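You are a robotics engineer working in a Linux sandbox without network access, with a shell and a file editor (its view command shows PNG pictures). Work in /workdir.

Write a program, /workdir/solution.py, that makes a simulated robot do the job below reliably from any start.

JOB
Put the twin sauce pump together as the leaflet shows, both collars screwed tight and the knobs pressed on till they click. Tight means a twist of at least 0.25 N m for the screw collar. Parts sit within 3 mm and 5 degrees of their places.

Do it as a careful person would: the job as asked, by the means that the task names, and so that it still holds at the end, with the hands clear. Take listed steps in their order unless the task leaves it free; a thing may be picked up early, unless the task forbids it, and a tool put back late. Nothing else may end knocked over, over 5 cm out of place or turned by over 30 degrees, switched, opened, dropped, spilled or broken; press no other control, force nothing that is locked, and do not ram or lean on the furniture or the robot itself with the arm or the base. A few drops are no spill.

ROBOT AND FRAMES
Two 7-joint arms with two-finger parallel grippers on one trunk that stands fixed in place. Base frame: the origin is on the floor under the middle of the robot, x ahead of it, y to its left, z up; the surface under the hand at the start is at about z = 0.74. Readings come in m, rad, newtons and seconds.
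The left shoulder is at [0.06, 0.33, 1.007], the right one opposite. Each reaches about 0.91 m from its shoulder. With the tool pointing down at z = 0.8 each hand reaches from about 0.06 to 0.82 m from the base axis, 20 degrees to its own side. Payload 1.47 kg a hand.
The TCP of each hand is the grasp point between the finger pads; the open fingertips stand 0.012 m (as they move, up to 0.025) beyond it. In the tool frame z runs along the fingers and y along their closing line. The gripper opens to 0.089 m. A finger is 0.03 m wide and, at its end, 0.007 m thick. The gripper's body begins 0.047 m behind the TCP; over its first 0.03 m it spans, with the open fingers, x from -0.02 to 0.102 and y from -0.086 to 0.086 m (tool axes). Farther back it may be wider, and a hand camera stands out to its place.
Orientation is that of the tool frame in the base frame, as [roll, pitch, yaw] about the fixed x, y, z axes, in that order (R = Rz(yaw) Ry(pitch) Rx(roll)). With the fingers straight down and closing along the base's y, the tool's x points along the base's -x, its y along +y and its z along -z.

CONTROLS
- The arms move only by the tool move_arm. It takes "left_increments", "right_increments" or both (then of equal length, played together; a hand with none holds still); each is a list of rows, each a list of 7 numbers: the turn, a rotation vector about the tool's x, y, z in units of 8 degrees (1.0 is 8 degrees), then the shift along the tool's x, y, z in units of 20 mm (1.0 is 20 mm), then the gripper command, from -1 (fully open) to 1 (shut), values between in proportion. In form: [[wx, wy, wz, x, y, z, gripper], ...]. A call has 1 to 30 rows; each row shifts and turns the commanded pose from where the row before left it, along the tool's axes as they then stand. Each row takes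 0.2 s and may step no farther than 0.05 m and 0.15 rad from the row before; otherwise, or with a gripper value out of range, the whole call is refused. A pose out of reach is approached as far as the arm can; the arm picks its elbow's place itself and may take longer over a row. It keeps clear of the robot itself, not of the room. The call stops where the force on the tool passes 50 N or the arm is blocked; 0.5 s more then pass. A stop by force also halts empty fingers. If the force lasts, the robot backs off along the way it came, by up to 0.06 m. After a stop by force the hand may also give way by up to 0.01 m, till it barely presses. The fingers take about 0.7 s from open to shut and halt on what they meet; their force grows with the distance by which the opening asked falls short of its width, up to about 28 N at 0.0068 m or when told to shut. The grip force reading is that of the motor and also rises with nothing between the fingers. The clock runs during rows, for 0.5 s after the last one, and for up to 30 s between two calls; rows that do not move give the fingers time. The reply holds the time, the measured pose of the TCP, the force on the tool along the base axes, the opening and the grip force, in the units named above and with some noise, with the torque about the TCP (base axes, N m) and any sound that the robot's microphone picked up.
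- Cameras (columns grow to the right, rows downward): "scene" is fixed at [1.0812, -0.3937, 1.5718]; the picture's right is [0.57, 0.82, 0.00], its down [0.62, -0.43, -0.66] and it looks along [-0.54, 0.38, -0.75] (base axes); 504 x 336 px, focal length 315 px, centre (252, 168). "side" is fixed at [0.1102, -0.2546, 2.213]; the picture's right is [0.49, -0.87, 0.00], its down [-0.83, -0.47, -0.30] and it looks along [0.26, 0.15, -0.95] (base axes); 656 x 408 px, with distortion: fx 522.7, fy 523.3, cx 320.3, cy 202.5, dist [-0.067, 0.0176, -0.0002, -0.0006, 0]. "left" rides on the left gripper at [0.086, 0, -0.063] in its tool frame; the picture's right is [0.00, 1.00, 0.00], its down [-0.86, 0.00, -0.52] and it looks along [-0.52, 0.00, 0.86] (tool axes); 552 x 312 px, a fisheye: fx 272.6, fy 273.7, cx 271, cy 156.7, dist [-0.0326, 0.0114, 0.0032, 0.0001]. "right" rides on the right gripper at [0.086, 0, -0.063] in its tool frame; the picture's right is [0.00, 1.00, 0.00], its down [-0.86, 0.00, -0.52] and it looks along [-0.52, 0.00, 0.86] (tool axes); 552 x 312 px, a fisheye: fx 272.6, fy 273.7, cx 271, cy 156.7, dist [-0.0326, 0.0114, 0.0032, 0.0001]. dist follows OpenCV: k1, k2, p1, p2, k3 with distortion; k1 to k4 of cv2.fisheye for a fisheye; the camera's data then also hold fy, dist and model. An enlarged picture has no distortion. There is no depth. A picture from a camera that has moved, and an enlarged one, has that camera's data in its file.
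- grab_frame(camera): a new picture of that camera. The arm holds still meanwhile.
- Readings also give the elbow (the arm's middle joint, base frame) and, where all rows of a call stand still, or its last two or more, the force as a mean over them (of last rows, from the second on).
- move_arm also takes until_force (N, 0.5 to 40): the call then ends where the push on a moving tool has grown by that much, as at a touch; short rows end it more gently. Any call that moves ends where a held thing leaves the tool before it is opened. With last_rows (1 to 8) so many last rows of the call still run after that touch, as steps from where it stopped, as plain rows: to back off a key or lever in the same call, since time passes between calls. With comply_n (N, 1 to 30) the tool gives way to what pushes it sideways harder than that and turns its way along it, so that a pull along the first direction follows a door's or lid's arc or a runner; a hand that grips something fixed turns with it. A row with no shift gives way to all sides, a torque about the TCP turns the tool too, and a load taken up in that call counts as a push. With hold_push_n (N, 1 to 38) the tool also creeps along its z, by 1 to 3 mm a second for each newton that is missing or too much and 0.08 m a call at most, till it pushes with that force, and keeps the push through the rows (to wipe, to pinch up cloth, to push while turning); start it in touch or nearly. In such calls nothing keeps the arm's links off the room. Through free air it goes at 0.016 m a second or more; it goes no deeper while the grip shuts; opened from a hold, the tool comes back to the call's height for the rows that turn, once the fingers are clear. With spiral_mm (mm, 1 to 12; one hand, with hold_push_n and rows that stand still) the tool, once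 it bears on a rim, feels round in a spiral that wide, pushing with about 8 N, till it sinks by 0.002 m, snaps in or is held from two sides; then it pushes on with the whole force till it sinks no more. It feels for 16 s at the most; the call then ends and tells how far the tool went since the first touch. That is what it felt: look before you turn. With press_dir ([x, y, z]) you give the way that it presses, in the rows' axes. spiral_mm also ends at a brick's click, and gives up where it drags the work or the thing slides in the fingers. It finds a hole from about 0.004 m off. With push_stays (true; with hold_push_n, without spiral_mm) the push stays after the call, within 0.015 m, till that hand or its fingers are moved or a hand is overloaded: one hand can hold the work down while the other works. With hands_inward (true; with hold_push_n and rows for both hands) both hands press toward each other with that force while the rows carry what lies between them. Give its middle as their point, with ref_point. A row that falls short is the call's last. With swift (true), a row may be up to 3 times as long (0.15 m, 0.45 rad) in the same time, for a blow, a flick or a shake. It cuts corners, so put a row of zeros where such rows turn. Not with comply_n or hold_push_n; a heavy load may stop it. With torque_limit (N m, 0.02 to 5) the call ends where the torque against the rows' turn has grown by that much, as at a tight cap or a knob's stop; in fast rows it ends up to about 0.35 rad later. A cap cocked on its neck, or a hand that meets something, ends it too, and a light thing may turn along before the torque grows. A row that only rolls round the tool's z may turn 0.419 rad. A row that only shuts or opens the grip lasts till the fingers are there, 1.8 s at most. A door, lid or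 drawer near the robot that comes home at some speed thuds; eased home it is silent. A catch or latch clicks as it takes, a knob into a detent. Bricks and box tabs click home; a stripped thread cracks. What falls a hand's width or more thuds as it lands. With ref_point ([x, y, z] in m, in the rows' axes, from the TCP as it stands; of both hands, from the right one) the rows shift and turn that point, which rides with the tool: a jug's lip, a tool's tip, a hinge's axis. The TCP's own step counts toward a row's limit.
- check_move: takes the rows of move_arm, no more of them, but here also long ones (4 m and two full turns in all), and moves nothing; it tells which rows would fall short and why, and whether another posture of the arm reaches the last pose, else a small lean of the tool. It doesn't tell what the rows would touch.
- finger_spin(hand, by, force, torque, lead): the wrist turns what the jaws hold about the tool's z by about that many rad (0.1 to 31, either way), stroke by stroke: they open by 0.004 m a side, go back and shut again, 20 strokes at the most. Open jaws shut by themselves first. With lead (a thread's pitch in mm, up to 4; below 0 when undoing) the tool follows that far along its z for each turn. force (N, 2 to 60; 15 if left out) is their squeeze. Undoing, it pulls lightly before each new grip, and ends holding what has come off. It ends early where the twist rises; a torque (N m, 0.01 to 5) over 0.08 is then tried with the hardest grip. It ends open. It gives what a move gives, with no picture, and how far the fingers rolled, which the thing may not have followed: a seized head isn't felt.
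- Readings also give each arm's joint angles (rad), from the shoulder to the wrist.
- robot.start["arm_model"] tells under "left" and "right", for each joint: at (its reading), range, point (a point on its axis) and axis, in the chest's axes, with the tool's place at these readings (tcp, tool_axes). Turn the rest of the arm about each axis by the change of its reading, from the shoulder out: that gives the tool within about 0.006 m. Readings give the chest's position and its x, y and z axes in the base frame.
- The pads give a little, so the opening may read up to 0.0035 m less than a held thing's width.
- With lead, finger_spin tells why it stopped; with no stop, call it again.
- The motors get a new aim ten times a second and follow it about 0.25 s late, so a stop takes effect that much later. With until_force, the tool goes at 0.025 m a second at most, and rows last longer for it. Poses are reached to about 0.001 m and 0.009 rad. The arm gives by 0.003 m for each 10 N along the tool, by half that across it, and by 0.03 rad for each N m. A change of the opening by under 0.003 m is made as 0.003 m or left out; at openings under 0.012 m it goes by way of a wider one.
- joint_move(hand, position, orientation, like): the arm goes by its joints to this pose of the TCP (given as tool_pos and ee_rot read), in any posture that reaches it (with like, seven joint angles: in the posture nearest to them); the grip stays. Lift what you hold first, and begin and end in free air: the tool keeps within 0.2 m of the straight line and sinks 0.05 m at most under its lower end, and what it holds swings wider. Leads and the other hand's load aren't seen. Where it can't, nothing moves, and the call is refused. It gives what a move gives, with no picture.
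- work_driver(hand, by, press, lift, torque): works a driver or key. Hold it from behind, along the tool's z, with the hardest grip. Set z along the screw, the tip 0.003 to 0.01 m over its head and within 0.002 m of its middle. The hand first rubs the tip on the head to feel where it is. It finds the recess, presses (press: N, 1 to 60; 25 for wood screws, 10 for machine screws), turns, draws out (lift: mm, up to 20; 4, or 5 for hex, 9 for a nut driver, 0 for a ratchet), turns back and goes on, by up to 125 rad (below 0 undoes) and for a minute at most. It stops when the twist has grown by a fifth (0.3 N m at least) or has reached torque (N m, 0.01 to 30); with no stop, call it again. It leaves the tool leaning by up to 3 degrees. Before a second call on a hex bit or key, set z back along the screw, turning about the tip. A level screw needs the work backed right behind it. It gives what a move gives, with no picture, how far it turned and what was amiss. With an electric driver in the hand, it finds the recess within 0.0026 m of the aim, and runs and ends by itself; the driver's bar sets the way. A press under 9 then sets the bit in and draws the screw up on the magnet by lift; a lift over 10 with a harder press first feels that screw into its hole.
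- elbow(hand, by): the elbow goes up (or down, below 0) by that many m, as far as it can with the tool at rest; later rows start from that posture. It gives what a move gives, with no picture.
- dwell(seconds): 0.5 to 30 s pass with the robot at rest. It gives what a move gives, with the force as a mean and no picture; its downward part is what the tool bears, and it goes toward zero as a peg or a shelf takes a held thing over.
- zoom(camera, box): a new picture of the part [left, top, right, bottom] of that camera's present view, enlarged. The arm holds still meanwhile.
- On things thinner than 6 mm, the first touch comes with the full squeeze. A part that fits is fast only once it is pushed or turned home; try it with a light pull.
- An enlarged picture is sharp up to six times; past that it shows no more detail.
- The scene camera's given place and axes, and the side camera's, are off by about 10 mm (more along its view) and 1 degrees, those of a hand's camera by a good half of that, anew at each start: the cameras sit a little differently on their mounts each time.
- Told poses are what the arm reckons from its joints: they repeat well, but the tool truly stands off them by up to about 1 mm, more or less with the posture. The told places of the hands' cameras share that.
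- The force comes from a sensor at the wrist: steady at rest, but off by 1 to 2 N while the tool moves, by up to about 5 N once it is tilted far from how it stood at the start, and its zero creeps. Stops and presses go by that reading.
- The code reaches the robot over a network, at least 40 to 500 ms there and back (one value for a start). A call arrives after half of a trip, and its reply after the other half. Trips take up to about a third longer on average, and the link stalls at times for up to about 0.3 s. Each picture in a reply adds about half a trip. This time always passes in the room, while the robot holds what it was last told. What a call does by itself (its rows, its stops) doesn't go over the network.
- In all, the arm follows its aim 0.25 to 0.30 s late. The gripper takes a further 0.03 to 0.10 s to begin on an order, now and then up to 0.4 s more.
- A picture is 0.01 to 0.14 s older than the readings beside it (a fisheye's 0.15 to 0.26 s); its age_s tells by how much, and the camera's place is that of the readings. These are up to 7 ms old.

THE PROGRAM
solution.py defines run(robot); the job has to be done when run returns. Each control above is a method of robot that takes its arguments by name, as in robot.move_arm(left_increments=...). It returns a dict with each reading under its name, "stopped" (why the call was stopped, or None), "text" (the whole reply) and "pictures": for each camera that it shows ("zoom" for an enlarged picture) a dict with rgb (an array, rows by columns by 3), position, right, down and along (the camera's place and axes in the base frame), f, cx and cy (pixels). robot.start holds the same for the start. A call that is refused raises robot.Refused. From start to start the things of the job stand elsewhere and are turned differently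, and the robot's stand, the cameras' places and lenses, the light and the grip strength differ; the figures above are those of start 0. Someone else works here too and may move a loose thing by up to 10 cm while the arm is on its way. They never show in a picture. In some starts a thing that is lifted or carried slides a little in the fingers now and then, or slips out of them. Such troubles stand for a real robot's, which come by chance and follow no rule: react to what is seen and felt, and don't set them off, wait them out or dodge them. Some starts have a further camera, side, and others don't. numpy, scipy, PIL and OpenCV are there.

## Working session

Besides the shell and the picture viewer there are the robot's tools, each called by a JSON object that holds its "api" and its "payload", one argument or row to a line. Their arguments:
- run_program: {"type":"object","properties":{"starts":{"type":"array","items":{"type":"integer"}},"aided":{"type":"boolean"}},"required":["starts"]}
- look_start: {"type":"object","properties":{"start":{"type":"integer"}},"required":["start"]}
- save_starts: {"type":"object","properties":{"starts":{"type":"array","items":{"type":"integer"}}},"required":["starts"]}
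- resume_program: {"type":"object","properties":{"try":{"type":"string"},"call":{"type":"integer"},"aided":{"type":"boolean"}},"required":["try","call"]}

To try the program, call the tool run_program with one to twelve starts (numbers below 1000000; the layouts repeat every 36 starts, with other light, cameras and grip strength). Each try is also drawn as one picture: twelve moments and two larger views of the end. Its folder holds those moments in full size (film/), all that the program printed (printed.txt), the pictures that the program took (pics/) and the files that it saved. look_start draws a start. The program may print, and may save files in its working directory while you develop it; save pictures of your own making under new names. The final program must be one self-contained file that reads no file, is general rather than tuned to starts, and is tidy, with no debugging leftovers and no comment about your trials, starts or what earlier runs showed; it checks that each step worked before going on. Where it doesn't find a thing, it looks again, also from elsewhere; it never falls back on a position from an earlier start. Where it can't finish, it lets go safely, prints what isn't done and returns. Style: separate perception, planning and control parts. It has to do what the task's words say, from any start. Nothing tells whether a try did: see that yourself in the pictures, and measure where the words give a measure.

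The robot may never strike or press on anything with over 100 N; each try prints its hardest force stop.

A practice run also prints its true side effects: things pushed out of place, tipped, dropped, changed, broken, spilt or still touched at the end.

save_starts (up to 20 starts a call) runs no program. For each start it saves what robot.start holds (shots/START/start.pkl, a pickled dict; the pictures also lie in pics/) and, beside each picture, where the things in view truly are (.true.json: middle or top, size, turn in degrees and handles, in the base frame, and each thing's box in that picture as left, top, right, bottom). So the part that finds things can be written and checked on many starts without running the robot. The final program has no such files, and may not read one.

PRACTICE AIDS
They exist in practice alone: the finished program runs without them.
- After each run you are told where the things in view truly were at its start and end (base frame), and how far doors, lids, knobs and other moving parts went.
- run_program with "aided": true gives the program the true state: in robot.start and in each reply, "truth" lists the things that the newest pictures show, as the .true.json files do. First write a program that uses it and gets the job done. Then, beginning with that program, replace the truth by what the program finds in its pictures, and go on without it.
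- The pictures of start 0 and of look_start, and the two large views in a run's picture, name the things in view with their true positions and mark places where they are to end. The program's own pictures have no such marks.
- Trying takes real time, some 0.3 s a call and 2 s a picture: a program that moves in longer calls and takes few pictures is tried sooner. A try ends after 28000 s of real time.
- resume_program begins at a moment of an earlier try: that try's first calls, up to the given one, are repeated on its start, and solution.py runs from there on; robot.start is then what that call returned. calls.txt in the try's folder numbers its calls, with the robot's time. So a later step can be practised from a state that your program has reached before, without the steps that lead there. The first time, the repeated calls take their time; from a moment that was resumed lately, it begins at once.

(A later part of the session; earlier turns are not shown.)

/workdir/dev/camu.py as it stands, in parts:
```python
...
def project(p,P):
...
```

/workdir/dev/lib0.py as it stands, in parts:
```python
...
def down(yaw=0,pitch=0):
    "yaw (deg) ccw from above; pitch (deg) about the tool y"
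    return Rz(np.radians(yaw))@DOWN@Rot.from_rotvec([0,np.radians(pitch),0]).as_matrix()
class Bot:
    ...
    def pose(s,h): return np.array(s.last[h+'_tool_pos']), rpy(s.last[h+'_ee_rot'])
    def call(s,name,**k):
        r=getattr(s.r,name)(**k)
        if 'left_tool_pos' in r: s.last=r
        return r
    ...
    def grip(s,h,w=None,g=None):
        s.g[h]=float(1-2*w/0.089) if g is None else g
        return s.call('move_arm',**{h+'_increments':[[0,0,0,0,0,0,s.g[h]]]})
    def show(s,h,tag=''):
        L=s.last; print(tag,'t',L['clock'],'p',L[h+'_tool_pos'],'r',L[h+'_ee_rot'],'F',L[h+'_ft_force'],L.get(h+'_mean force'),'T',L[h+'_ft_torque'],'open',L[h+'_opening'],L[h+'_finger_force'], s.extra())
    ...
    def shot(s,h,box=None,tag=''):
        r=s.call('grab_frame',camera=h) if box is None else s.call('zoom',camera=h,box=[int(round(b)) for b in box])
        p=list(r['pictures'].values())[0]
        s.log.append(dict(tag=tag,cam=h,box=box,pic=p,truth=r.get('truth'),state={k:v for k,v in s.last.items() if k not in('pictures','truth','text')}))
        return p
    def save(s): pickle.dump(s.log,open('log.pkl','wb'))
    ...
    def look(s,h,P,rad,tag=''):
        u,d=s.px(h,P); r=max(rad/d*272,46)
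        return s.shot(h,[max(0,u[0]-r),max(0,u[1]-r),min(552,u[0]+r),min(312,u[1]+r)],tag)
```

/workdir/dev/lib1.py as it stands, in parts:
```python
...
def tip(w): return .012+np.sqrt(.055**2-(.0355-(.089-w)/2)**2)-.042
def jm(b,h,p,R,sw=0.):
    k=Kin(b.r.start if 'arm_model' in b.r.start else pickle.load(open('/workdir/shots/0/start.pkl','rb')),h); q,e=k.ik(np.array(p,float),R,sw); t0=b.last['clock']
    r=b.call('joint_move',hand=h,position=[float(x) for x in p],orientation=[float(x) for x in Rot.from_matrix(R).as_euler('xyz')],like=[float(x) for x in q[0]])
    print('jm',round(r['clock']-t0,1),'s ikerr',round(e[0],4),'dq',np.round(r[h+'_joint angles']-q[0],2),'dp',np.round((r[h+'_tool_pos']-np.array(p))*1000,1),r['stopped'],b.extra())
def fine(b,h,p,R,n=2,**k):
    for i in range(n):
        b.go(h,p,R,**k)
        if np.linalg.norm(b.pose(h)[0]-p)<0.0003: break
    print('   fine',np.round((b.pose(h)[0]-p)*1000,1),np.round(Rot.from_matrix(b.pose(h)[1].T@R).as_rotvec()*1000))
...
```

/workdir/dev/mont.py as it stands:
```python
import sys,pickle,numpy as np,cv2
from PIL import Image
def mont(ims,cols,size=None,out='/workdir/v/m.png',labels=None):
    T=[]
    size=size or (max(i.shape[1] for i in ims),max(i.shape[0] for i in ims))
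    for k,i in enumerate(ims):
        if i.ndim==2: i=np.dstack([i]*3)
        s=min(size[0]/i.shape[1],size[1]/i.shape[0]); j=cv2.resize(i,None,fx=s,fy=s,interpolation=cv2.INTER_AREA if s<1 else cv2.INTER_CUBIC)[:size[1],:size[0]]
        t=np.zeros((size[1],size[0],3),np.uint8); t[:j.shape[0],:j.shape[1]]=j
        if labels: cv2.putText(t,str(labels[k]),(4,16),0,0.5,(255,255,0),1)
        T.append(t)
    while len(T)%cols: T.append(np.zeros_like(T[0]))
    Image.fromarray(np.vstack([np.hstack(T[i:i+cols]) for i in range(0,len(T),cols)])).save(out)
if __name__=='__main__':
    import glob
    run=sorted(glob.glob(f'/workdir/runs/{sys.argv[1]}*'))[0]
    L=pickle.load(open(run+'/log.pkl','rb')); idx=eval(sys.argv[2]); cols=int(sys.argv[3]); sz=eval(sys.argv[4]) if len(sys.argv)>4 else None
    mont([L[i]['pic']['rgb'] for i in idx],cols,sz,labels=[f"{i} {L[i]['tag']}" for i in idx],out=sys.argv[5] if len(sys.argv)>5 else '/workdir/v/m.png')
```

{"api": "resume_program", "payload": {
  "try": "006_start0",
  "call": 61,
  "aided": true
}}

```text
start 0: the program ran to its end; ended at 255 s after 91 calls; force stops 0; side effects: pm collar0 is still touched; picture: runs/008_start0/film.png
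truly, at the start (base frame, m): pump stand middle [0.576, -0.006, 0.762], turned -88.0 degrees; drip tray middle [0.377, 0.013, 0.749], turned -82.0 degrees; red tub middle [0.592, -0.203, 0.787], turned -93.0 degrees; spout lid middle [0.652, 0.417, 0.756], turned -174.0 degrees; pump barrel middle [0.507, 0.419, 0.794], turned 127.0 degrees; valve ball middle [0.385, 0.211, 0.768], turned -90.0 degrees; spring middle [0.379, 0.467, 0.758], turned -167.0 degrees; plunger middle [0.335, 0.274, 0.777], turned 161.0 degrees; brown tub middle [0.558, 0.19, 0.787], turned -74.0 degrees; spout lid middle [0.638, -0.31, 0.756], turned 89.0 degrees; pump barrel middle [0.753, -0.405, 0.794], turned -5.0 degrees; valve ball middle [0.385, -0.166, 0.768], turned -90.0 degrees; spring middle [0.344, -0.126, 0.758], turned -46.0 degrees; plunger middle [0.503, -0.386, 0.777], turned 109.0 degrees; screw collar middle [0.539, 0.287, 0.748], turned -9.0 degrees; push knob middle [0.471, 0.308, 0.749], turned 17.0 degrees
truly, at the end (base frame, m): pump stand middle [0.576, -0.006, 0.762], turned -88.0 degrees; drip tray middle [0.513, -0.01, 0.763], turned -88.0 degrees; red tub middle [0.592, -0.203, 0.787], turned -93.0 degrees; spout lid middle [0.589, -0.066, 0.857], turned -88.0 degrees; pump barrel middle [0.621, -0.065, 0.823], turned 111.0 degrees; valve ball middle [0.622, -0.065, 0.812], turned -91.0 degrees; spring middle [0.622, -0.065, 0.839], turned -160.0 degrees; plunger middle [0.621, -0.064, 0.894], turned 161.0 degrees; brown tub middle [0.621, -0.064, 0.799], turned -88.0 degrees; spout lid middle [0.638, -0.31, 0.756], turned 89.0 degrees; pump barrel middle [0.753, -0.405, 0.794], turned -5.0 degrees; valve ball middle [0.385, -0.166, 0.768], turned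 -90.0 degrees; spring middle [0.344, -0.126, 0.758], turned -46.0 degrees; plunger middle [0.503, -0.386, 0.777], turned 109.0 degrees; screw collar middle [0.33, -0.051, 1.073], turned -28.0 degrees; push knob middle [0.471, 0.308, 0.749], turned 17.0 degrees
  2. -1.]
   fine [-0.1 -0.4 -0.5] [-6.  1. -2.]
ball grip t 150.9 p [0.385, 0.2106, 0.7886] r [-3.136, 0.001, -1.573] F [0.4, -0.1, 0.3] [0.27, -0.17, 0.29] T [0.03, 0.02, 0.0] open 0.016 27.9 []
jm 3.3 s ikerr 0.0 dq [-0.07  0.01  0.07 -0.01 -0.    0.01  0.  ] dp [ 0.1 -0.8  0.3] None []
jm 3.2 s ikerr 0.0 dq [-0.    0.01  0.   -0.01 -0.    0.   -0.  ] dp [ 0.4 -0.5  0. ] None []
   fine [-0.9  0.1 -1.5] [ 2. -2.  4.]
ball down t 167.8 p [0.6205, -0.0646, 0.9039] r [-3.14, 0.007, -1.576] F [0.4, -0.2, 0.1] None T [0.03, 0.06, 0.01] open 0.016 27.9 []
   dz [-0.2  0.5 -0.7]
jm 4.2 s ikerr 0.0 dq [ 0.09  0.05 -0.07  0.01 -0.06 -0.04  0.06] dp [-0.4  0.2  0.2] None []
   fine [-1.1 -0.1  0. ] [-4. -4.  4.]
   fine [0.2 1.  0.1] [6. 3. 2.]
spring grip t 184.0 p [0.3792, 0.4676, 0.7891] r [3.136, 0.003, -1.571] F [0.0, -0.1, -0.1] [0.12, -0.07, -0.09] T [0.01, 0.02, 0.01] open 0.0208 27.8 []
jm 4.5 s ikerr 0.0 dq [-0.07  0.    0.07 -0.    0.    0.    0.  ] dp [ 0.  -0.2  0.5] None []
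jm 3.2 s ikerr 0.0 dq [-0.   -0.    0.01  0.   -0.   -0.    0.  ] dp [-0.1  0.1 -0.2] None []
   fine [0.1 0.2 0.3] [-1. -2. -5.]
spring down t 200.9 p [0.6205, -0.065, 0.9051] r [3.14, -0.002, -1.567] F [0.1, -0.3, 0.2] None T [0.05, 0.01, 0.01] open 0.0208 28.4 []
   dz [-0.2  0.1  0.5]
jm 4.1 s ikerr 0.0 dq [-0.    0.   -0.    0.    0.   -0.   -0.01] dp [-0.3  0.7 -0.8] None []
   fine [ 0.6  0.3 -0. ] [-4. -3. -3.]
   fine [-0.2 -0.5  0.5] [-2.  4. -1.]
plunger grip t 217.1 p [0.3343, 0.2733, 0.8244] r [-3.14, 0.002, -1.564] F [-0.1, -0.3, -0.1] [-0.09, -0.21, -0.11] T [0.04, 0.01, 0.0] open 0.0115 28.0 []
jm 3.4 s ikerr 0.0 dq [-0.05  0.    0.05 -0.    0.    0.   -0.01] dp [ 0.3 -0.7 -0.2] None []
jm 3.3 s ikerr 0.0 dq [ 0.   -0.01 -0.01  0.02  0.   -0.01 -0.  ] dp [ 0.3  0.2 -0.1] None []
   fine [ 0.1  0.2 -0.2] [ 1. -2. -2.]
STOP stopped in row 8 (left hand): the force on the tool changed by as much
plunger down t 232.8 p [0.6208, -0.065, 0.9414] r [-3.14, -0.002, -1.573] F [0.6, -0.6, 0.1] None T [0.07, 0.04, 0.01] open 0.0115 27.7 []
   dz [ 0.1  0.1 33.9]
jm 3.8 s ikerr 0.0 dq [-0.03 -0.05  0.04  0.   -0.05 -0.01  0.04] dp [-0.3  0.1  0. ] None []
   fine [ 0.   0.2 -0. ] [ 4. -2. -0.]
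   fine [ 0.9 -0.3  0.8] [-7.  3.  1.]
collar grip t 248.6 p [0.5391, 0.2877, 0.7662] r [-3.135, 0.003, -1.223] F [0.1, -0.4, -0.3] [0.04, -0.33, -0.16] T [0.07, 0.02, 0.01] open 0.0499 27.6 []
jm 3.6 s ikerr 0.0 dq [-0.01  0.    0.01 -0.01  0.    0.   -0.01] dp [-0.1 -0.4  0.6] None []
```

```bash
cd /workdir; grep -v "^jm.*None \[\]\|fine" runs/008*/printed.txt | cut -c1-200 | head -30; tail -1 runs/008*/calls.txt; rm v/m.png; python3 dev/mont.py 008 "range(len(L))" 5 "(331,331)"
```

```text
barrel grip t 112.3 p [0.4998, 0.4196, 0.8599] r [-3.138, -0.255, -0.176] F [0.5, 0.0, 0.3] [0.22, -0.36, 0.06] T [0.04, 0.09, 0.01] open 0.0371 28.2 []
barrel down t 133.6 p [0.6159, -0.0622, 0.9025] r [3.136, -0.26, -0.607] F [0.1, -0.7, 0.1] None T [0.1, 0.04, 0.02] open 0.0365 27.4 []
   dz [ 0.4 -0.7 -1.5]
ball grip t 150.9 p [0.385, 0.2106, 0.7886] r [-3.136, 0.001, -1.573] F [0.4, -0.1, 0.3] [0.27, -0.17, 0.29] T [0.03, 0.02, 0.0] open 0.016 27.9 []
ball down t 167.8 p [0.6205, -0.0646, 0.9039] r [-3.14, 0.007, -1.576] F [0.4, -0.2, 0.1] None T [0.03, 0.06, 0.01] open 0.016 27.9 []
   dz [-0.2  0.5 -0.7]
spring grip t 184.0 p [0.3792, 0.4676, 0.7891] r [3.136, 0.003, -1.571] F [0.0, -0.1, -0.1] [0.12, -0.07, -0.09] T [0.01, 0.02, 0.01] open 0.0208 27.8 []
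spring down t 200.9 p [0.6205, -0.065, 0.9051] r [3.14, -0.002, -1.567] F [0.1, -0.3, 0.2] None T [0.05, 0.01, 0.01] open 0.0208 28.4 []
   dz [-0.2  0.1  0.5]
plunger grip t 217.1 p [0.3343, 0.2733, 0.8244] r [-3.14, 0.002, -1.564] F [-0.1, -0.3, -0.1] [-0.09, -0.21, -0.11] T [0.04, 0.01, 0.0] open 0.0115 28.0 []
STOP stopped in row 8 (left hand): the force on the tool changed by as much
plunger down t 232.8 p [0.6208, -0.065, 0.9414] r [-3.14, -0.002, -1.573] F [0.6, -0.6, 0.1] None T [0.07, 0.04, 0.01] open 0.0115 27.7 []
   dz [ 0.1  0.1 33.9]
collar grip t 248.6 p [0.5391, 0.2877, 0.7662] r [-3.135, 0.003, -1.223] F [0.1, -0.4, -0.3] [0.04, -0.33, -0.16] T [0.07, 0.02, 0.01] open 0.0499 27.6 []
152 254.9 s zoom
```

View /workdir/v/m.png

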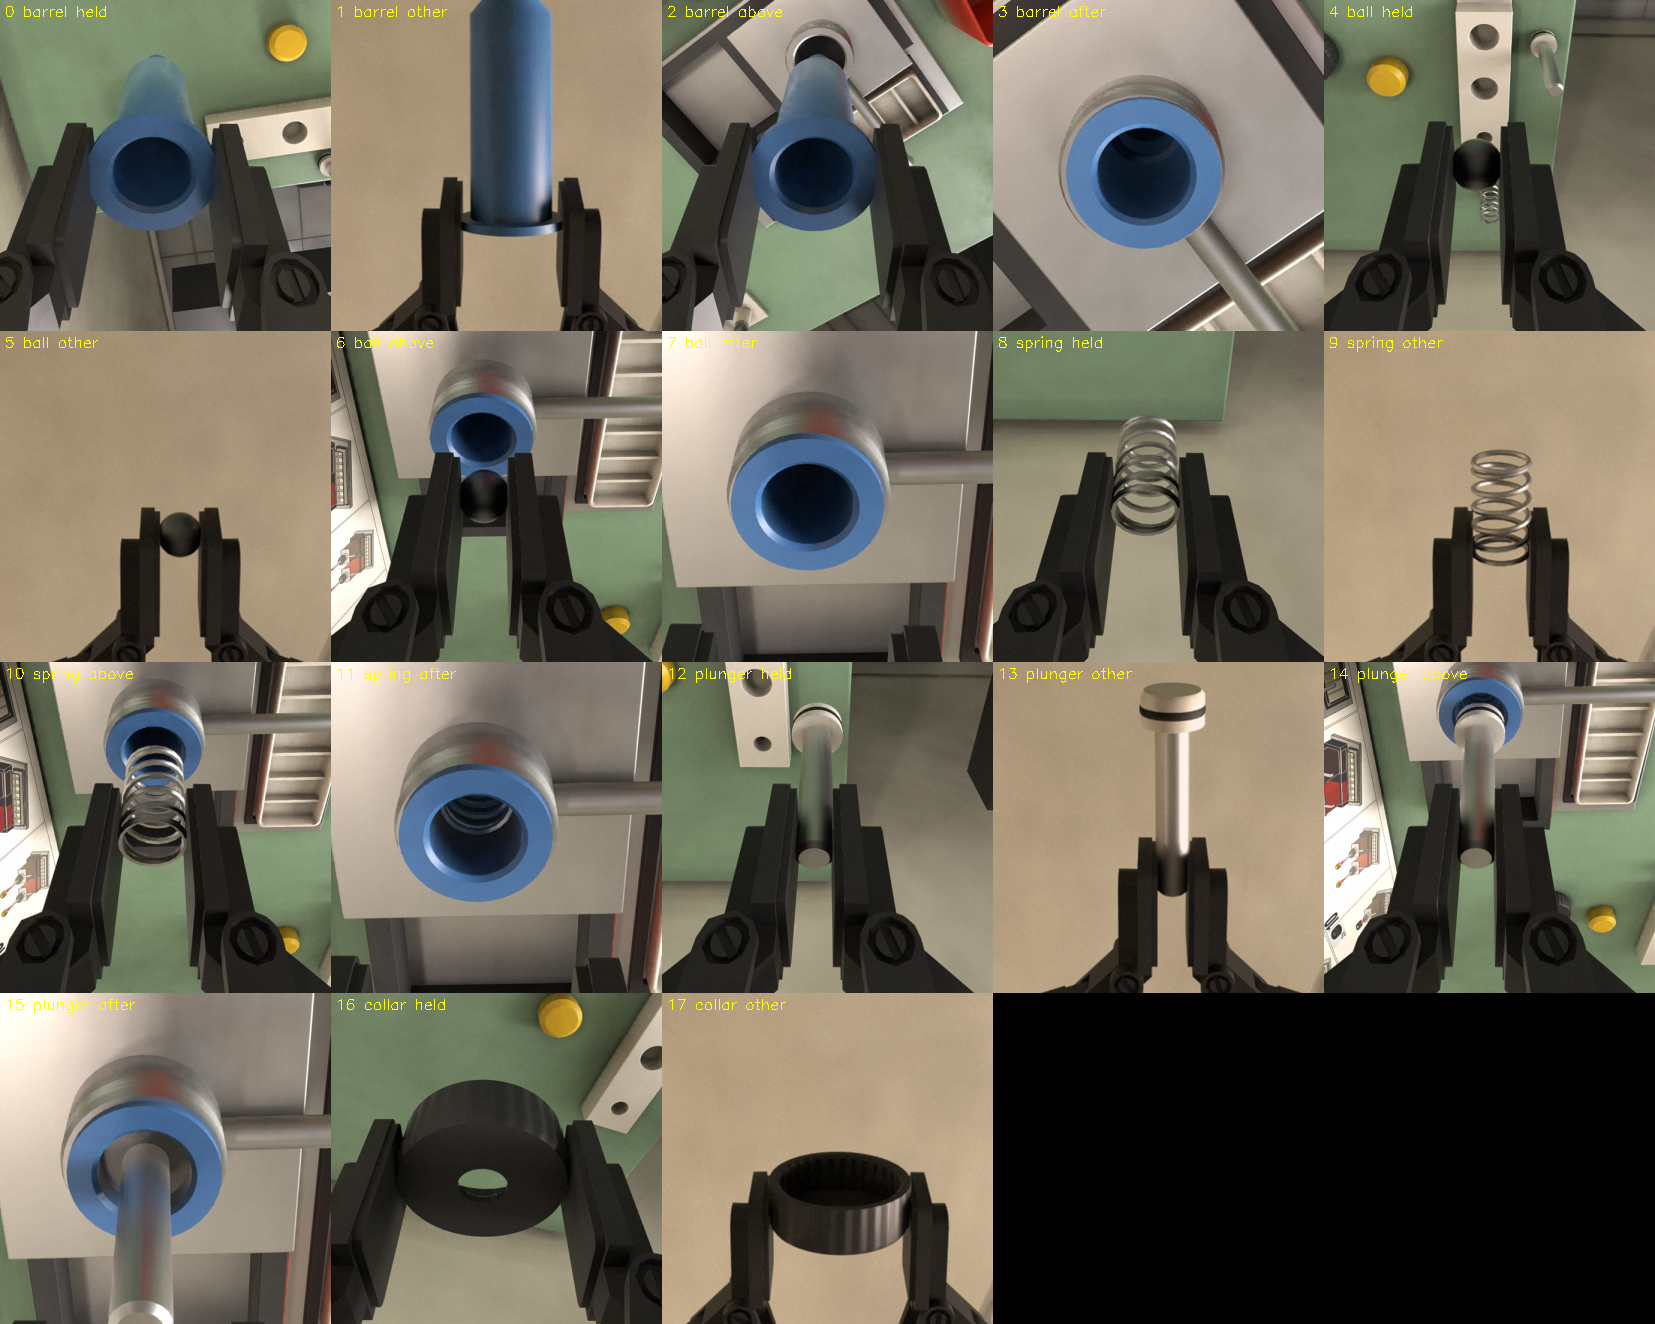

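```bash
cd /workdir/dev
cat > e5.py <<'E'
def run(robot):
    b=Bot(robot)
    try: go(b)
    finally: b.save()
def go(b):
    h='left'; H=0.965; Z=np.array([0,0,1.]); N=np.array([.6208,-.0650,.877]); R=down(120)
    jm(b,'right',[.40,-.42,1.0],down(-90))
    jm(b,h,[N[0],N[1],H],R); b.shot(h,[170,130,372,312],'above')
    fine(b,h,N+Z*.080,R); b.shot(h,[170,130,372,312],'above')
    b.go(h,N+Z*.0,R,step=.004,until_force=5); b.show(h,'down'); b.shot(h,[170,130,372,312],'down')
    for i in range(4):
        r=b.call('finger_spin',hand=h,by=6.28,force=15,torque=0.35,lead=3); b.show(h,'spin'); b.shot(h,[170,130,372,312],'spun')
        print([l for l in r['text'].split('\n') if not l.startswith(('left_','right_','chest'))], [k for k in r if not k.startswith(('left_','right_','chest'))])
        b.g[h]=float(1-2*r['left_opening']/.089)
E
cat lib0.py lib1.py e5.py > ../solution.py
```

```text
(no output)
```

{"api": "resume_program", "payload": {
  "try": "008_start0",
  "call": 152,
  "aided": true
}}

```text
start 0: the program ran to its end; ended at 359 s after 16 calls; force stops 0; side effects: none; picture: runs/009_start0/film.png
truly, at the start (base frame, m): pump stand middle [0.576, -0.006, 0.762], turned -88.0 degrees; drip tray middle [0.377, 0.013, 0.749], turned -82.0 degrees; red tub middle [0.592, -0.203, 0.787], turned -93.0 degrees; spout lid middle [0.652, 0.417, 0.756], turned -174.0 degrees; pump barrel middle [0.507, 0.419, 0.794], turned 127.0 degrees; valve ball middle [0.385, 0.211, 0.768], turned -90.0 degrees; spring middle [0.379, 0.467, 0.758], turned -167.0 degrees; plunger middle [0.335, 0.274, 0.777], turned 161.0 degrees; brown tub middle [0.558, 0.19, 0.787], turned -74.0 degrees; spout lid middle [0.638, -0.31, 0.756], turned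 89.0 degrees; pump barrel middle [0.753, -0.405, 0.794], turned -5.0 degrees; valve ball middle [0.385, -0.166, 0.768], turned -90.0 degrees; spring middle [0.344, -0.126, 0.758], turned -46.0 degrees; plunger middle [0.503, -0.386, 0.777], turned 109.0 degrees; screw collar middle [0.539, 0.287, 0.748], turned -9.0 degrees; push knob middle [0.471, 0.308, 0.749], turned 17.0 degrees
truly, at the end (base frame, m): pump stand middle [0.576, -0.006, 0.762], turned -88.0 degrees; drip tray middle [0.513, -0.01, 0.763], turned -88.0 degrees; red tub middle [0.592, -0.203, 0.787], turned -93.0 degrees; spout lid middle [0.588, -0.065, 0.857], turned -88.0 degrees; pump barrel middle [0.62, -0.065, 0.823], turned 106.0 degrees; valve ball middle [0.621, -0.066, 0.812], turned -88.0 degrees; spring middle [0.62, -0.065, 0.839], turned -154.0 degrees; plunger middle [0.62, -0.065, 0.894], turned 160.0 degrees; brown tub middle [0.621, -0.065, 0.799], turned -89.0 degrees; spout lid middle [0.638, -0.31, 0.756], turned 89.0 degrees; pump barrel middle [0.753, -0.405, 0.794], turned -5.0 degrees; valve ball middle [0.385, -0.166, 0.768], turned -90.0 degrees; spring middle [0.344, -0.126, 0.758], turned -46.0 degrees; plunger middle [0.503, -0.386, 0.777], turned 109.0 degrees; screw collar middle [0.621, -0.064, 0.871], turned -9.0 degrees; push knob middle [0.471, 0.308, 0.749], turned 17.0 degrees
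jm 4.4 s ikerr 0.0 dq [ 0.05  0.   -0.05 -0.   -0.02  0.    0.02] dp [ 0.2 -0.2  0.5] None []
jm 2.5 s ikerr 0.0 dq [ 0.02  0.   -0.06 -0.01  0.05  0.   -0.02] dp [ 0.4 -0.1 -0.3] None []
   fine [ 0.1 -0.2 -1. ] [ 4. -2.  7.]
STOP stopped in row 18 (left hand): the force on the tool changed by as muc
down t 270.4 p [0.6211, -0.0656, 0.8949] r [-3.138, 0.0, -1.047] F [0.4, -0.2, 0.4] None T [0.06, -0.05, 0.02] open 0.0496 26.6 []
spin t 300.3 p [0.6215, -0.0654, 0.8922] r [-3.129, -0.002, -1.047] F [0.1, -0.8, 0.4] [0.09, -0.78, 0.42] T [0.12, 0.02, 0.01] open 0.0733 0.0 ['fingers rolled: 6.283', 'strokes: 4']
['clock: 300.3', 'fingers rolled: 6.283', 'strokes: 4'] ['stopped', 'text', 'clock', 'fingers rolled', 'strokes', 'truth', 'pictures']
spin t 330.7 p [0.6208, -0.065, 0.891] r [-3.117, 0.002, -1.054] F [0.3, -0.1, -0.2] [0.23, -0.07, -0.18] T [0.01, 0.05, 0.01] open 0.0733 0.2 ['fingers rolled: 6.283', 'strokes: 4']
['clock: 330.7', 'fingers rolled: 6.283', 'strokes: 4'] ['stopped', 'text', 'clock', 'fingers rolled', 'strokes', 'truth', 'pictures']
spin t 344.5 p [0.6203, -0.0653, 0.8915] r [-3.122, 0.009, -1.412] F [0.1, -0.4, 0.1] [0.06, -0.29, 0.18] T [0.06, 0.02, 0.01] open 0.073 0.0 ['fingers rolled: 0.175', 'strokes: 2', 'stopped: the twist at the wrist rose to the torque asked for']
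['clock: 344.5', 'fingers rolled: 0.175', 'strokes: 2', 'stopped: the twist at the wrist rose to the torque asked for'] ['stopped', 'text', 'clock', 'fingers rolled', 'strokes', 'truth', 'pictures']
spin t 357.7 p [0.6206, -0.0643, 0.8916] r [-3.126, 0.005, -1.518] F [-0.1, 0.0, 0.4] [-0.07, -0.08, 0.3] T [0.0, 0.0, 0.0] open 0.072 0.0 ['fingers rolled: 0.017', 'strokes: 2', 'stopped: the twist at the wrist rose to the torque asked for']
['clock: 357.7', 'fingers rolled: 0.017', 'strokes: 2', 'stopped: the twist at the wrist rose to the torque asked for'] ['stopped', 'text', 'clock', 'fingers rolled', 'strokes', 'truth', 'pictures']
```

```bash
cd /workdir; grep -v "^jm.*None \[\]\|fine" runs/009*/printed.txt | cut -c1-420 | head -8; tail -12 runs/009*/calls.txt; rm v/m.png; python3 dev/mont.py 009 "range(len(L))" 5 "(331,331)"
```

```text
STOP stopped in row 18 (left hand): the force on the tool changed by as muc
down t 270.4 p [0.6211, -0.0656, 0.8949] r [-3.138, 0.0, -1.047] F [0.4, -0.2, 0.4] None T [0.06, -0.05, 0.02] open 0.0496 26.6 []
spin t 300.3 p [0.6215, -0.0654, 0.8922] r [-3.129, -0.002, -1.047] F [0.1, -0.8, 0.4] [0.09, -0.78, 0.42] T [0.12, 0.02, 0.01] open 0.0733 0.0 ['fingers rolled: 6.283', 'strokes: 4']
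['clock: 300.3', 'fingers rolled: 6.283', 'strokes: 4'] ['stopped', 'text', 'clock', 'fingers rolled', 'strokes', 'truth', 'pictures']
spin t 330.7 p [0.6208, -0.065, 0.891] r [-3.117, 0.002, -1.054] F [0.3, -0.1, -0.2] [0.23, -0.07, -0.18] T [0.01, 0.05, 0.01] open 0.0733 0.2 ['fingers rolled: 6.283', 'strokes: 4']
['clock: 330.7', 'fingers rolled: 6.283', 'strokes: 4'] ['stopped', 'text', 'clock', 'fingers rolled', 'strokes', 'truth', 'pictures']
spin t 344.5 p [0.6203, -0.0653, 0.8915] r [-3.122, 0.009, -1.412] F [0.1, -0.4, 0.1] [0.06, -0.29, 0.18] T [0.06, 0.02, 0.01] open 0.073 0.0 ['fingers rolled: 0.175', 'strokes: 2', 'stopped: the twist at the wrist rose to the torque asked for']
['clock: 344.5', 'fingers rolled: 0.175', 'strokes: 2', 'stopped: the twist at the wrist rose to the torque asked for'] ['stopped', 'text', 'clock', 'fingers rolled', 'strokes', 'truth', 'pictures']
157 264.8 s move_arm
158 265.4 s zoom
159 270.4 s move_arm
160 271.0 s zoom
161 300.3 s finger_spin
162 300.9 s zoom
163 330.7 s finger_spin
164 331.3 s zoom
165 344.5 s finger_spin
166 345.0 s zoom
167 357.7 s finger_spin
168 358.2 s zoom
```

View /workdir/v/m.png

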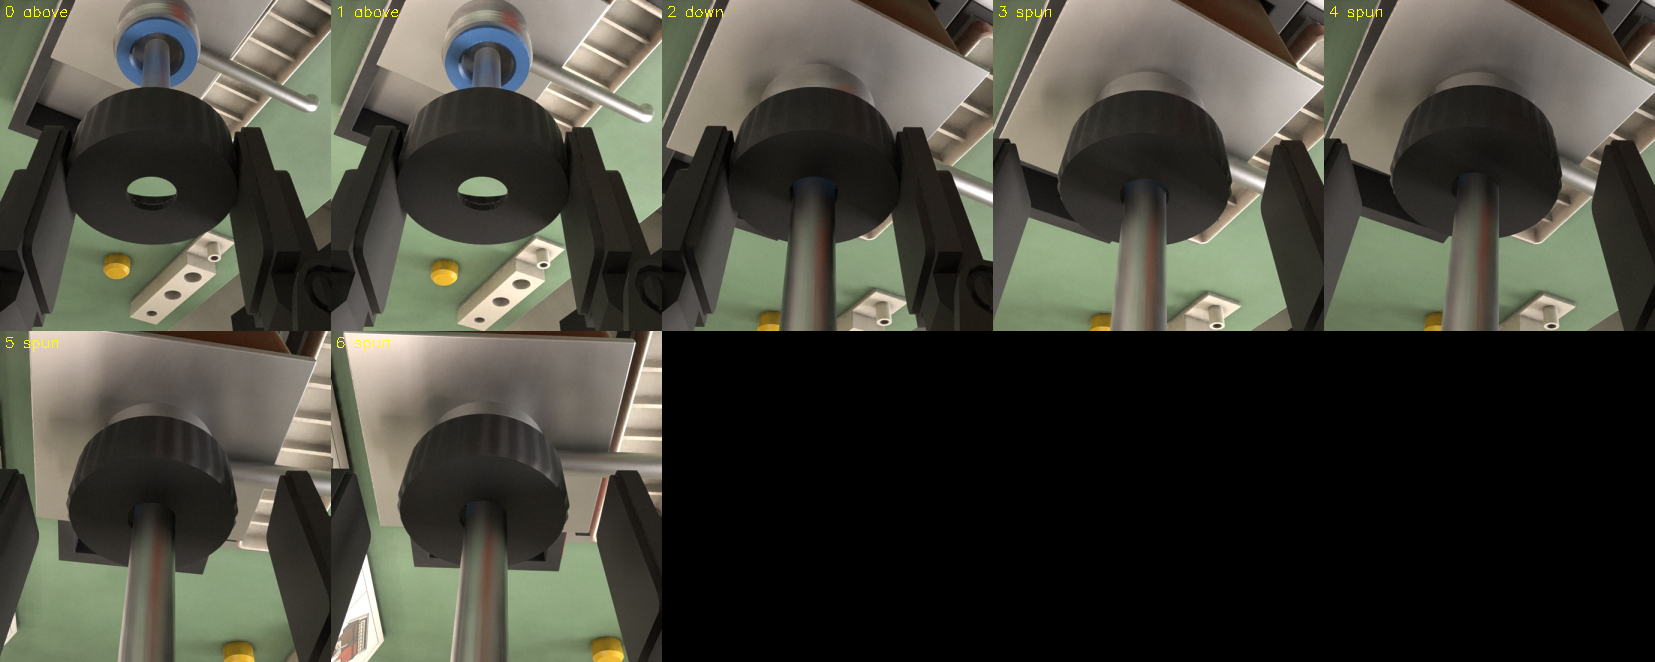

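```bash
cd /workdir/dev
cat > e6.py <<'E'
def run(robot):
    b=Bot(robot)
    try: go(b)
    finally: b.save()
def go(b):
    h='left'; H=0.975; Z=np.array([0,0,1.]); N=np.array([.620,-.0652,.9315]); R=down(120)
    b.go(h,b.pose(h)[0]+Z*.08); b.look(h,N,.02,'rod')
    p=np.array([.4702,.3089,.743+tip(.034)]); R=down(90)
    jm(b,h,[p[0],p[1],H],R,.3); b.grip(h,.05); fine(b,h,p+Z*.03,R); fine(b,h,p,R,step=.01); b.grip(h,g=1); b.show(h,'grip'); b.go(h,[p[0],p[1],H],R)
    jm(b,'right',[.33,-.28,1.0],down(-270,-75)); jm(b,h,[.33,-.05,1.12],down(90,0)); b.look('right',b.pose(h)[0]-Z*.02,.04,'under')
    jm(b,'right',[.40,-.42,1.0],down(-90))
    R=down(120); jm(b,h,[N[0],N[1],H],R); b.shot(h,[170,130,372,312],'above')
    fine(b,h,N+Z*.032,R); b.shot(h,[170,130,372,312],'above')
    for F in (3,8,15,25,35):
        r=b.go(h,N-Z*.02,R,step=.004,until_force=F); b.show(h,f'down{F}'); b.shot(h,[170,130,372,312],'down')
        if 'click' in r['text']: print(r['text'][-300:], list(r)); break
    b.grip(h,.05); b.go(h,[N[0],N[1],H],R); b.look(h,N,.04,'after')
    # small moves
    p0=np.array([.55,-.0,.97]); jm(b,h,p0,R); cmd=p0.copy()
    for d in ([0,0,-10],[0,0,-10],[.5,0,0],[.5,0,0],[.5,0,0],[-.5,0,0],[-.5,0,0],[-.5,0,0],[0,.5,0],[0,.5,0],[0,-.5,0],[0,-.5,0],[0,0,0],[0,0,20],[0,0,0],[0,0,-20]):
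        d=np.array(d)/1000; cmd=cmd+d
        b.call('move_arm',left_increments=[[0,0,0,*map(float,R.T@d/.02),b.g[h]]]); p,Q=b.pose(h)
        print(d*1000,np.round((p-cmd)*1000,1),np.round(Rot.from_matrix(R.T@Q).as_rotvec()*1000),b.last['left_joint angles'])
    # push the stand
    b.grip(h,0.); R=down(90); jm(b,h,[.5,.17,.9],R); b.go(h,[.5,.14,.77],R)
    b.go(h,[.5,.09,.77],R,step=.004,until_force=15); b.show(h,'push'); b.call('dwell',seconds=.5); b.show(h,'push'); b.go(h,[.5,.15,.9],R)
E
cat lib0.py lib1.py e6.py > ../solution.py
```

```text
(no output)
```

{"api": "resume_program", "payload": {
  "try": "009_start0",
  "call": 168
}}

```text
start 0: the program ran to its end; ended at 449 s after 55 calls; force stops 0; side effects: none; picture: runs/010_start0/film.png
truly, at the start (base frame, m): pump stand middle [0.576, -0.006, 0.762], turned -88.0 degrees; drip tray middle [0.377, 0.013, 0.749], turned -82.0 degrees; red tub middle [0.592, -0.203, 0.787], turned -93.0 degrees; spout lid middle [0.652, 0.417, 0.756], turned -174.0 degrees; pump barrel middle [0.507, 0.419, 0.794], turned 127.0 degrees; valve ball middle [0.385, 0.211, 0.768], turned -90.0 degrees; spring middle [0.379, 0.467, 0.758], turned -167.0 degrees; plunger middle [0.335, 0.274, 0.777], turned 161.0 degrees; brown tub middle [0.558, 0.19, 0.787], turned -74.0 degrees; spout lid middle [0.638, -0.31, 0.756], turned 89.0 degrees; pump barrel middle [0.753, -0.405, 0.794], turned -5.0 degrees; valve ball middle [0.385, -0.166, 0.768], turned -90.0 degrees; spring middle [0.344, -0.126, 0.758], turned -46.0 degrees; plunger middle [0.503, -0.386, 0.777], turned 109.0 degrees; screw collar middle [0.539, 0.287, 0.748], turned -9.0 degrees; push knob middle [0.471, 0.308, 0.749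], turned 17.0 degrees
truly, at the end (base frame, m): pump stand middle [0.576, -0.006, 0.762], turned -88.0 degrees; drip tray middle [0.513, -0.01, 0.763], turned -88.0 degrees; red tub middle [0.592, -0.203, 0.787], turned -93.0 degrees; spout lid middle [0.588, -0.065, 0.857], turned -88.0 degrees; pump barrel middle [0.62, -0.065, 0.823], turned 106.0 degrees; plunger middle [0.621, -0.065, 0.894], turned 158.0 degrees; brown tub middle [0.621, -0.065, 0.799], turned -89.0 degrees; spout lid middle [0.638, -0.31, 0.756], turned 89.0 degrees; pump barrel middle [0.753, -0.405, 0.794], turned -5.0 degrees; valve ball middle [0.385, -0.166, 0.768], turned -90.0 degrees; spring middle [0.344, -0.126, 0.758], turned -46.0 degrees; plunger middle [0.503, -0.386, 0.777], turned 109.0 degrees; screw collar middle [0.621, -0.065, 0.871], turned -9.0 degrees; push knob middle [0.621, -0.065, 0.932], turned 44.0 degrees; screw collar middle [0.495, -0.297, 0.748], turned 46.0 degrees; push knob middle [0.609, -0.424, 0.749], turned -77.0 degrees
 None T [-0.02, -0.09, 0.02] open 0.0336 27.9 ['heard: snap']
STOP stopped in row 8 (left hand): the force on the tool changed by as much
down25 t 405.6 p [0.6215, -0.0669, 0.9491] r [-3.133, -0.023, -1.047] F [0.2, -0.4, 1.0] None T [0.08, 0.01, 0.02] open 0.0336 27.7 []
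down35 t 409.4 p [0.6231, -0.0688, 0.9371] r [-3.135, -0.037, -1.047] F [-2.1, 0.5, 28.8] None T [-0.02, 0.11, 0.01] open 0.0333 27.4 []
jm 3.0 s ikerr 0.0 dq [-0.03  0.    0.04 -0.   -0.02  0.    0.01] dp [0.1 0.3 0.5] None []
[  0.   0. -10.] [-0.2  0.5 -0.2] [ 2. -2.  2.] [0.564, 0.417, 0.038, 1.51, -0.019, 1.216, -0.443]
[  0.   0. -10.] [ 0.   0.3 -0.5] [ 2. -2.  2.] [0.562, 0.424, 0.038, 1.531, -0.019, 1.189, -0.443]
[0.5 0.  0. ] [-0.6  0.3 -0.4] [ 2. -2.  2.] [0.562, 0.424, 0.038, 1.531, -0.019, 1.189, -0.443]
[0.5 0.  0. ] [-0.3 -0.3 -0.1] [ 2. -2.  2.] [0.562, 0.428, 0.038, 1.524, -0.019, 1.19, -0.443]
[0.5 0.  0. ] [-0.1  0.6 -0.2] [ 2. -2.  2.] [0.56, 0.428, 0.038, 1.525, -0.019, 1.19, -0.445]
[-0.5  0.   0. ] [ 0.3  0.5 -0.2] [ 2. -2.  2.] [0.562, 0.428, 0.038, 1.525, -0.019, 1.19, -0.445]
[-0.5  0.   0. ] [ 0.3 -0.6 -0.3] [ 2. -2.  2.] [0.562, 0.428, 0.038, 1.525, -0.021, 1.19, -0.443]
[-0.5  0.   0. ] [-0.2  0.3 -0.4] [ 2. -2.  2.] [0.562, 0.424, 0.038, 1.531, -0.019, 1.189, -0.443]
[0.  0.5 0. ] [-0.2 -0.3 -0.3] [ 2. -2.  2.] [0.562, 0.424, 0.038, 1.531, -0.019, 1.189, -0.443]
[0.  0.5 0. ] [-0.2 -0.8 -0.3] [ 2. -2.  2.] [0.562, 0.424, 0.038, 1.531, -0.019, 1.189, -0.443]
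[ 0.  -0.5  0. ] [-0.2 -0.3 -0.3] [ 2. -2.  2.] [0.562, 0.424, 0.038, 1.531, -0.019, 1.189, -0.443]
[ 0.  -0.5  0. ] [-0.2  0.2 -0.3] [ 2. -2.  2.] [0.562, 0.424, 0.038, 1.531, -0.019, 1.189, -0.443]
[0. 0. 0.] [-0.2  0.3 -0.3] [ 2. -2.  2.] [0.562, 0.424, 0.038, 1.531, -0.019, 1.189, -0.443]
[ 0.  0. 20.] [ 0.2 -0.1  0.6] [ 2. -2.  2.] [0.56, 0.414, 0.04, 1.485, -0.019, 1.243, -0.443]
[0. 0. 0.] [ 0.1 -0.1  0.2] [ 2. -2.  2.] [0.56, 0.414, 0.04, 1.485, -0.019, 1.243, -0.443]
[  0.   0. -20.] [-0.3  0.6  0. ] [ 2. -4.  2.] [0.559, 0.422, 0.042, 1.529, -0.021, 1.19, -0.442]
jm 2.1 s ikerr 0.0 dq [-0.03 -0.    0.03  0.01 -0.   -0.01  0.  ] dp [-0.4  0.3  0. ] None []
STOP stopped in row 7 (left hand): the force on the tool changed by as much
push t 445.4 p [0.4999, 0.1312, 0.77] r [-3.141, 0.01, -1.569] F [0.1, 0.6, 0.2] None T [0.04, -0.02, 0.02] open 0.0 22.3 []
push t 446.9 p [0.4998, 0.1312, 0.7701] r [-3.141, 0.009, -1.569] F [-0.3, -0.1, 0.4] [-0.11, 0.05, 0.33] T [0.05, -0.02, 0.01] open 0.0 22.8 []
```

```bash
cd /workdir; grep -v "^jm.*None \[\]\|fine" runs/010*/printed.txt | cut -c1-260 | head -14; rm v/m.png; python3 dev/mont.py 010 "range(len(L))" 5 "(331,331)"
```

```text
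grip t 373.6 p [0.4703, 0.3093, 0.7683] r [3.138, -0.001, -1.564] F [0.5, -0.4, 0.2] [0.41, -0.39, 0.3] T [0.05, 0.07, 0.01] open 0.0336 27.6 []
STOP stopped in row 6 (left hand): the force on the tool changed by as much
down3 t 396.6 p [0.6198, -0.0658, 0.9516] r [-3.141, 0.005, -1.047] F [0.1, -0.2, 0.8] None T [0.06, 0.04, 0.01] open 0.0336 27.7 []
STOP stopped in row 4 (left hand): the force on the tool changed by as much
down8 t 399.2 p [0.6199, -0.0656, 0.9516] r [-3.138, 0.0, -1.046] F [0.1, 0.3, 1.7] None T [0.01, 0.07, 0.0] open 0.0336 28.4 []
STOP stopped in row 6 (left hand): the force on the tool changed by as much
down15 t 402.2 p [0.6204, -0.0658, 0.9502] r [3.14, -0.012, -1.045] F [0.0, -0.2, 1.6] None T [-0.02, -0.09, 0.02] open 0.0336 27.9 ['heard: snap']
STOP stopped in row 8 (left hand): the force on the tool changed by as much
down25 t 405.6 p [0.6215, -0.0669, 0.9491] r [-3.133, -0.023, -1.047] F [0.2, -0.4, 1.0] None T [0.08, 0.01, 0.02] open 0.0336 27.7 []
down35 t 409.4 p [0.6231, -0.0688, 0.9371] r [-3.135, -0.037, -1.047] F [-2.1, 0.5, 28.8] None T [-0.02, 0.11, 0.01] open 0.0333 27.4 []
[  0.   0. -10.] [-0.2  0.5 -0.2] [ 2. -2.  2.] [0.564, 0.417, 0.038, 1.51, -0.019, 1.216, -0.443]
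[  0.   0. -10.] [ 0.   0.3 -0.5] [ 2. -2.  2.] [0.562, 0.424, 0.038, 1.531, -0.019, 1.189, -0.443]
[0.5 0.  0. ] [-0.6  0.3 -0.4] [ 2. -2.  2.] [0.562, 0.424, 0.038, 1.531, -0.019, 1.189, -0.443]
[0.5 0.  0. ] [-0.3 -0.3 -0.1] [ 2. -2.  2.] [0.562, 0.428, 0.038, 1.524, -0.019, 1.19, -0.443]
```

View /workdir/v/m.png

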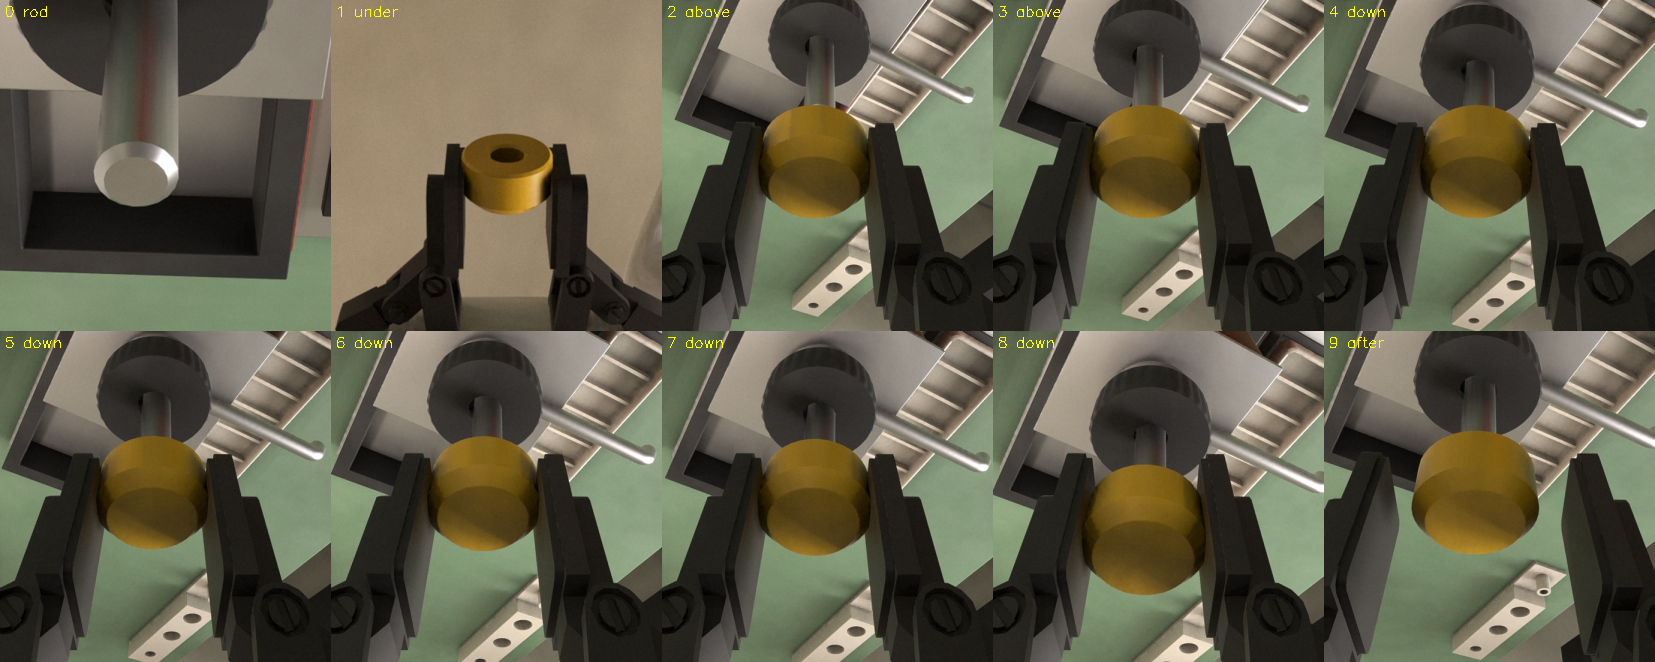

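```bash
cd /workdir/dev
cat > e7.py <<'E'
def run(robot):
    b=Bot(robot); h='left'
    jm(b,'right',[.33,-.30,1.06],down(-270,-75))
    for yaw,ws in ((90,(0.089,.05,.02,0.)),(180,(0.,.089))):
        jm(b,h,[.33,.03,1.0],down(yaw))
        for w in ws:
            b.grip(h,w); b.look('right',[.33,.03,1.06],.12,f'{yaw} {w}')
    b.save()
E
cat lib0.py lib1.py e7.py > ../solution.py
```

```text
(no output)
```

{"api": "run_program", "payload": {
  "starts": [0]
}}

```text
start 0: the program ran to its end; ended at 25 s after 15 calls; force stops 0; side effects: none; picture: runs/011_start0/film.png
truly, at the start (base frame, m): pump stand middle [0.576, -0.006, 0.762], turned -88.0 degrees; drip tray middle [0.377, 0.013, 0.749], turned -82.0 degrees; red tub middle [0.592, -0.203, 0.787], turned -93.0 degrees; spout lid middle [0.652, 0.417, 0.756], turned -174.0 degrees; pump barrel middle [0.507, 0.419, 0.794], turned 127.0 degrees; valve ball middle [0.385, 0.211, 0.768], turned -90.0 degrees; spring middle [0.379, 0.467, 0.758], turned -167.0 degrees; plunger middle [0.335, 0.274, 0.777], turned 161.0 degrees; brown tub middle [0.558, 0.19, 0.787], turned -74.0 degrees; spout lid middle [0.638, -0.31, 0.756], turned 89.0 degrees; pump barrel middle [0.753, -0.405, 0.794], turned -5.0 degrees; valve ball middle [0.385, -0.166, 0.768], turned -90.0 degrees; spring middle [0.344, -0.126, 0.758], turned -46.0 degrees; plunger middle [0.503, -0.386, 0.777], turned 109.0 degrees; screw collar middle [0.539, 0.287, 0.748], turned -9.0 degrees; push knob middle [0.471, 0.308, 0.749], turned 17.0 degrees
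truly, at the end (base frame, m): pump stand middle [0.576, -0.006, 0.762], turned -88.0 degrees; drip tray middle [0.377, 0.013, 0.749], turned -82.0 degrees; red tub middle [0.592, -0.203, 0.787], turned -93.0 degrees; spout lid middle [0.652, 0.417, 0.756], turned -174.0 degrees; pump barrel middle [0.507, 0.419, 0.794], turned 127.0 degrees; valve ball middle [0.385, 0.211, 0.768], turned -90.0 degrees; spring middle [0.379, 0.467, 0.758], turned -167.0 degrees; plunger middle [0.335, 0.274, 0.777], turned 161.0 degrees; brown tub middle [0.558, 0.19, 0.787], turned -74.0 degrees; spout lid middle [0.638, -0.31, 0.756], turned 89.0 degrees; pump barrel middle [0.753, -0.405, 0.794], turned -5.0 degrees; valve ball middle [0.385, -0.166, 0.768], turned -90.0 degrees; spring middle [0.344, -0.126, 0.758], turned -46.0 degrees; plunger middle [0.503, -0.386, 0.777], turned 109.0 degrees; screw collar middle [0.539, 0.287, 0.748], turned -9.0 degrees; push knob middle [0.471, 0.308, 0.749], turned 17.0 degrees
jm 4.9 s ikerr 0.0 dq [ 0.04 -0.   -0.04  0.   -0.   -0.01  0.  ] dp [-0.2  0.4  0.1] None []
jm 3.4 s ikerr 0.0 dq [-0.03 -0.    0.03 -0.    0.01 -0.   -0.01] dp [-0.6 -0.3  0. ] None []
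jm 3.8 s ikerr 0.0 dq [-0.07 -0.    0.07  0.    0.02 -0.   -0.02] dp [-0.4 -0.2 -0.1] None []
```

```bash
cd /workdir/dev; python3 - <<'E'
from camu import *; from mont import mont
from scipy.spatial.transform import Rotation as Rot
L=pickle.load(open(glob.glob('../runs/011*/log.pkl')[0],'rb')); ims=[]
for i,l in enumerate(L):
    p=np.array(l['state']['left_tool_pos']); R=Rot.from_euler('xyz',l['state']['left_ee_rot']).as_matrix()
    n=550; half=.125; t=np.linspace(-half,half,n); U,V=np.meshgrid(t,t)
    ax=R[:,1] if i<4 else R[:,0]; off=(-.012*R[:,0] if i<4 else 0)
    P=p+off+U[...,None]*ax+(V[...,None]-.08)*R[:,2]
    uv=project(l['pic'],P).astype(np.float32); im=cv2.remap(l['pic']['rgb'],uv[...,0],uv[...,1],cv2.INTER_CUBIC); im=(255*(im/255.)**.7).astype(np.uint8); o=im.copy()
    for k in range(-21,13):
        c=(255,0,0) if k==0 else (0,255,255) if k%5==0 else (0,90,255)
        q=int((k*.01+half)/(2*half)*(n-1)); cv2.line(o,(q,0),(q,n),c,1); q=int((k*.01+.08+half)/(2*half)*(n-1)); cv2.line(o,(0,q),(n,q),c,1)
    ims.append(cv2.addWeighted(im,.65,o,.35,0))
mont(ims,3,labels=[l['tag'] for l in L])
E
```

```text
(no output)
```

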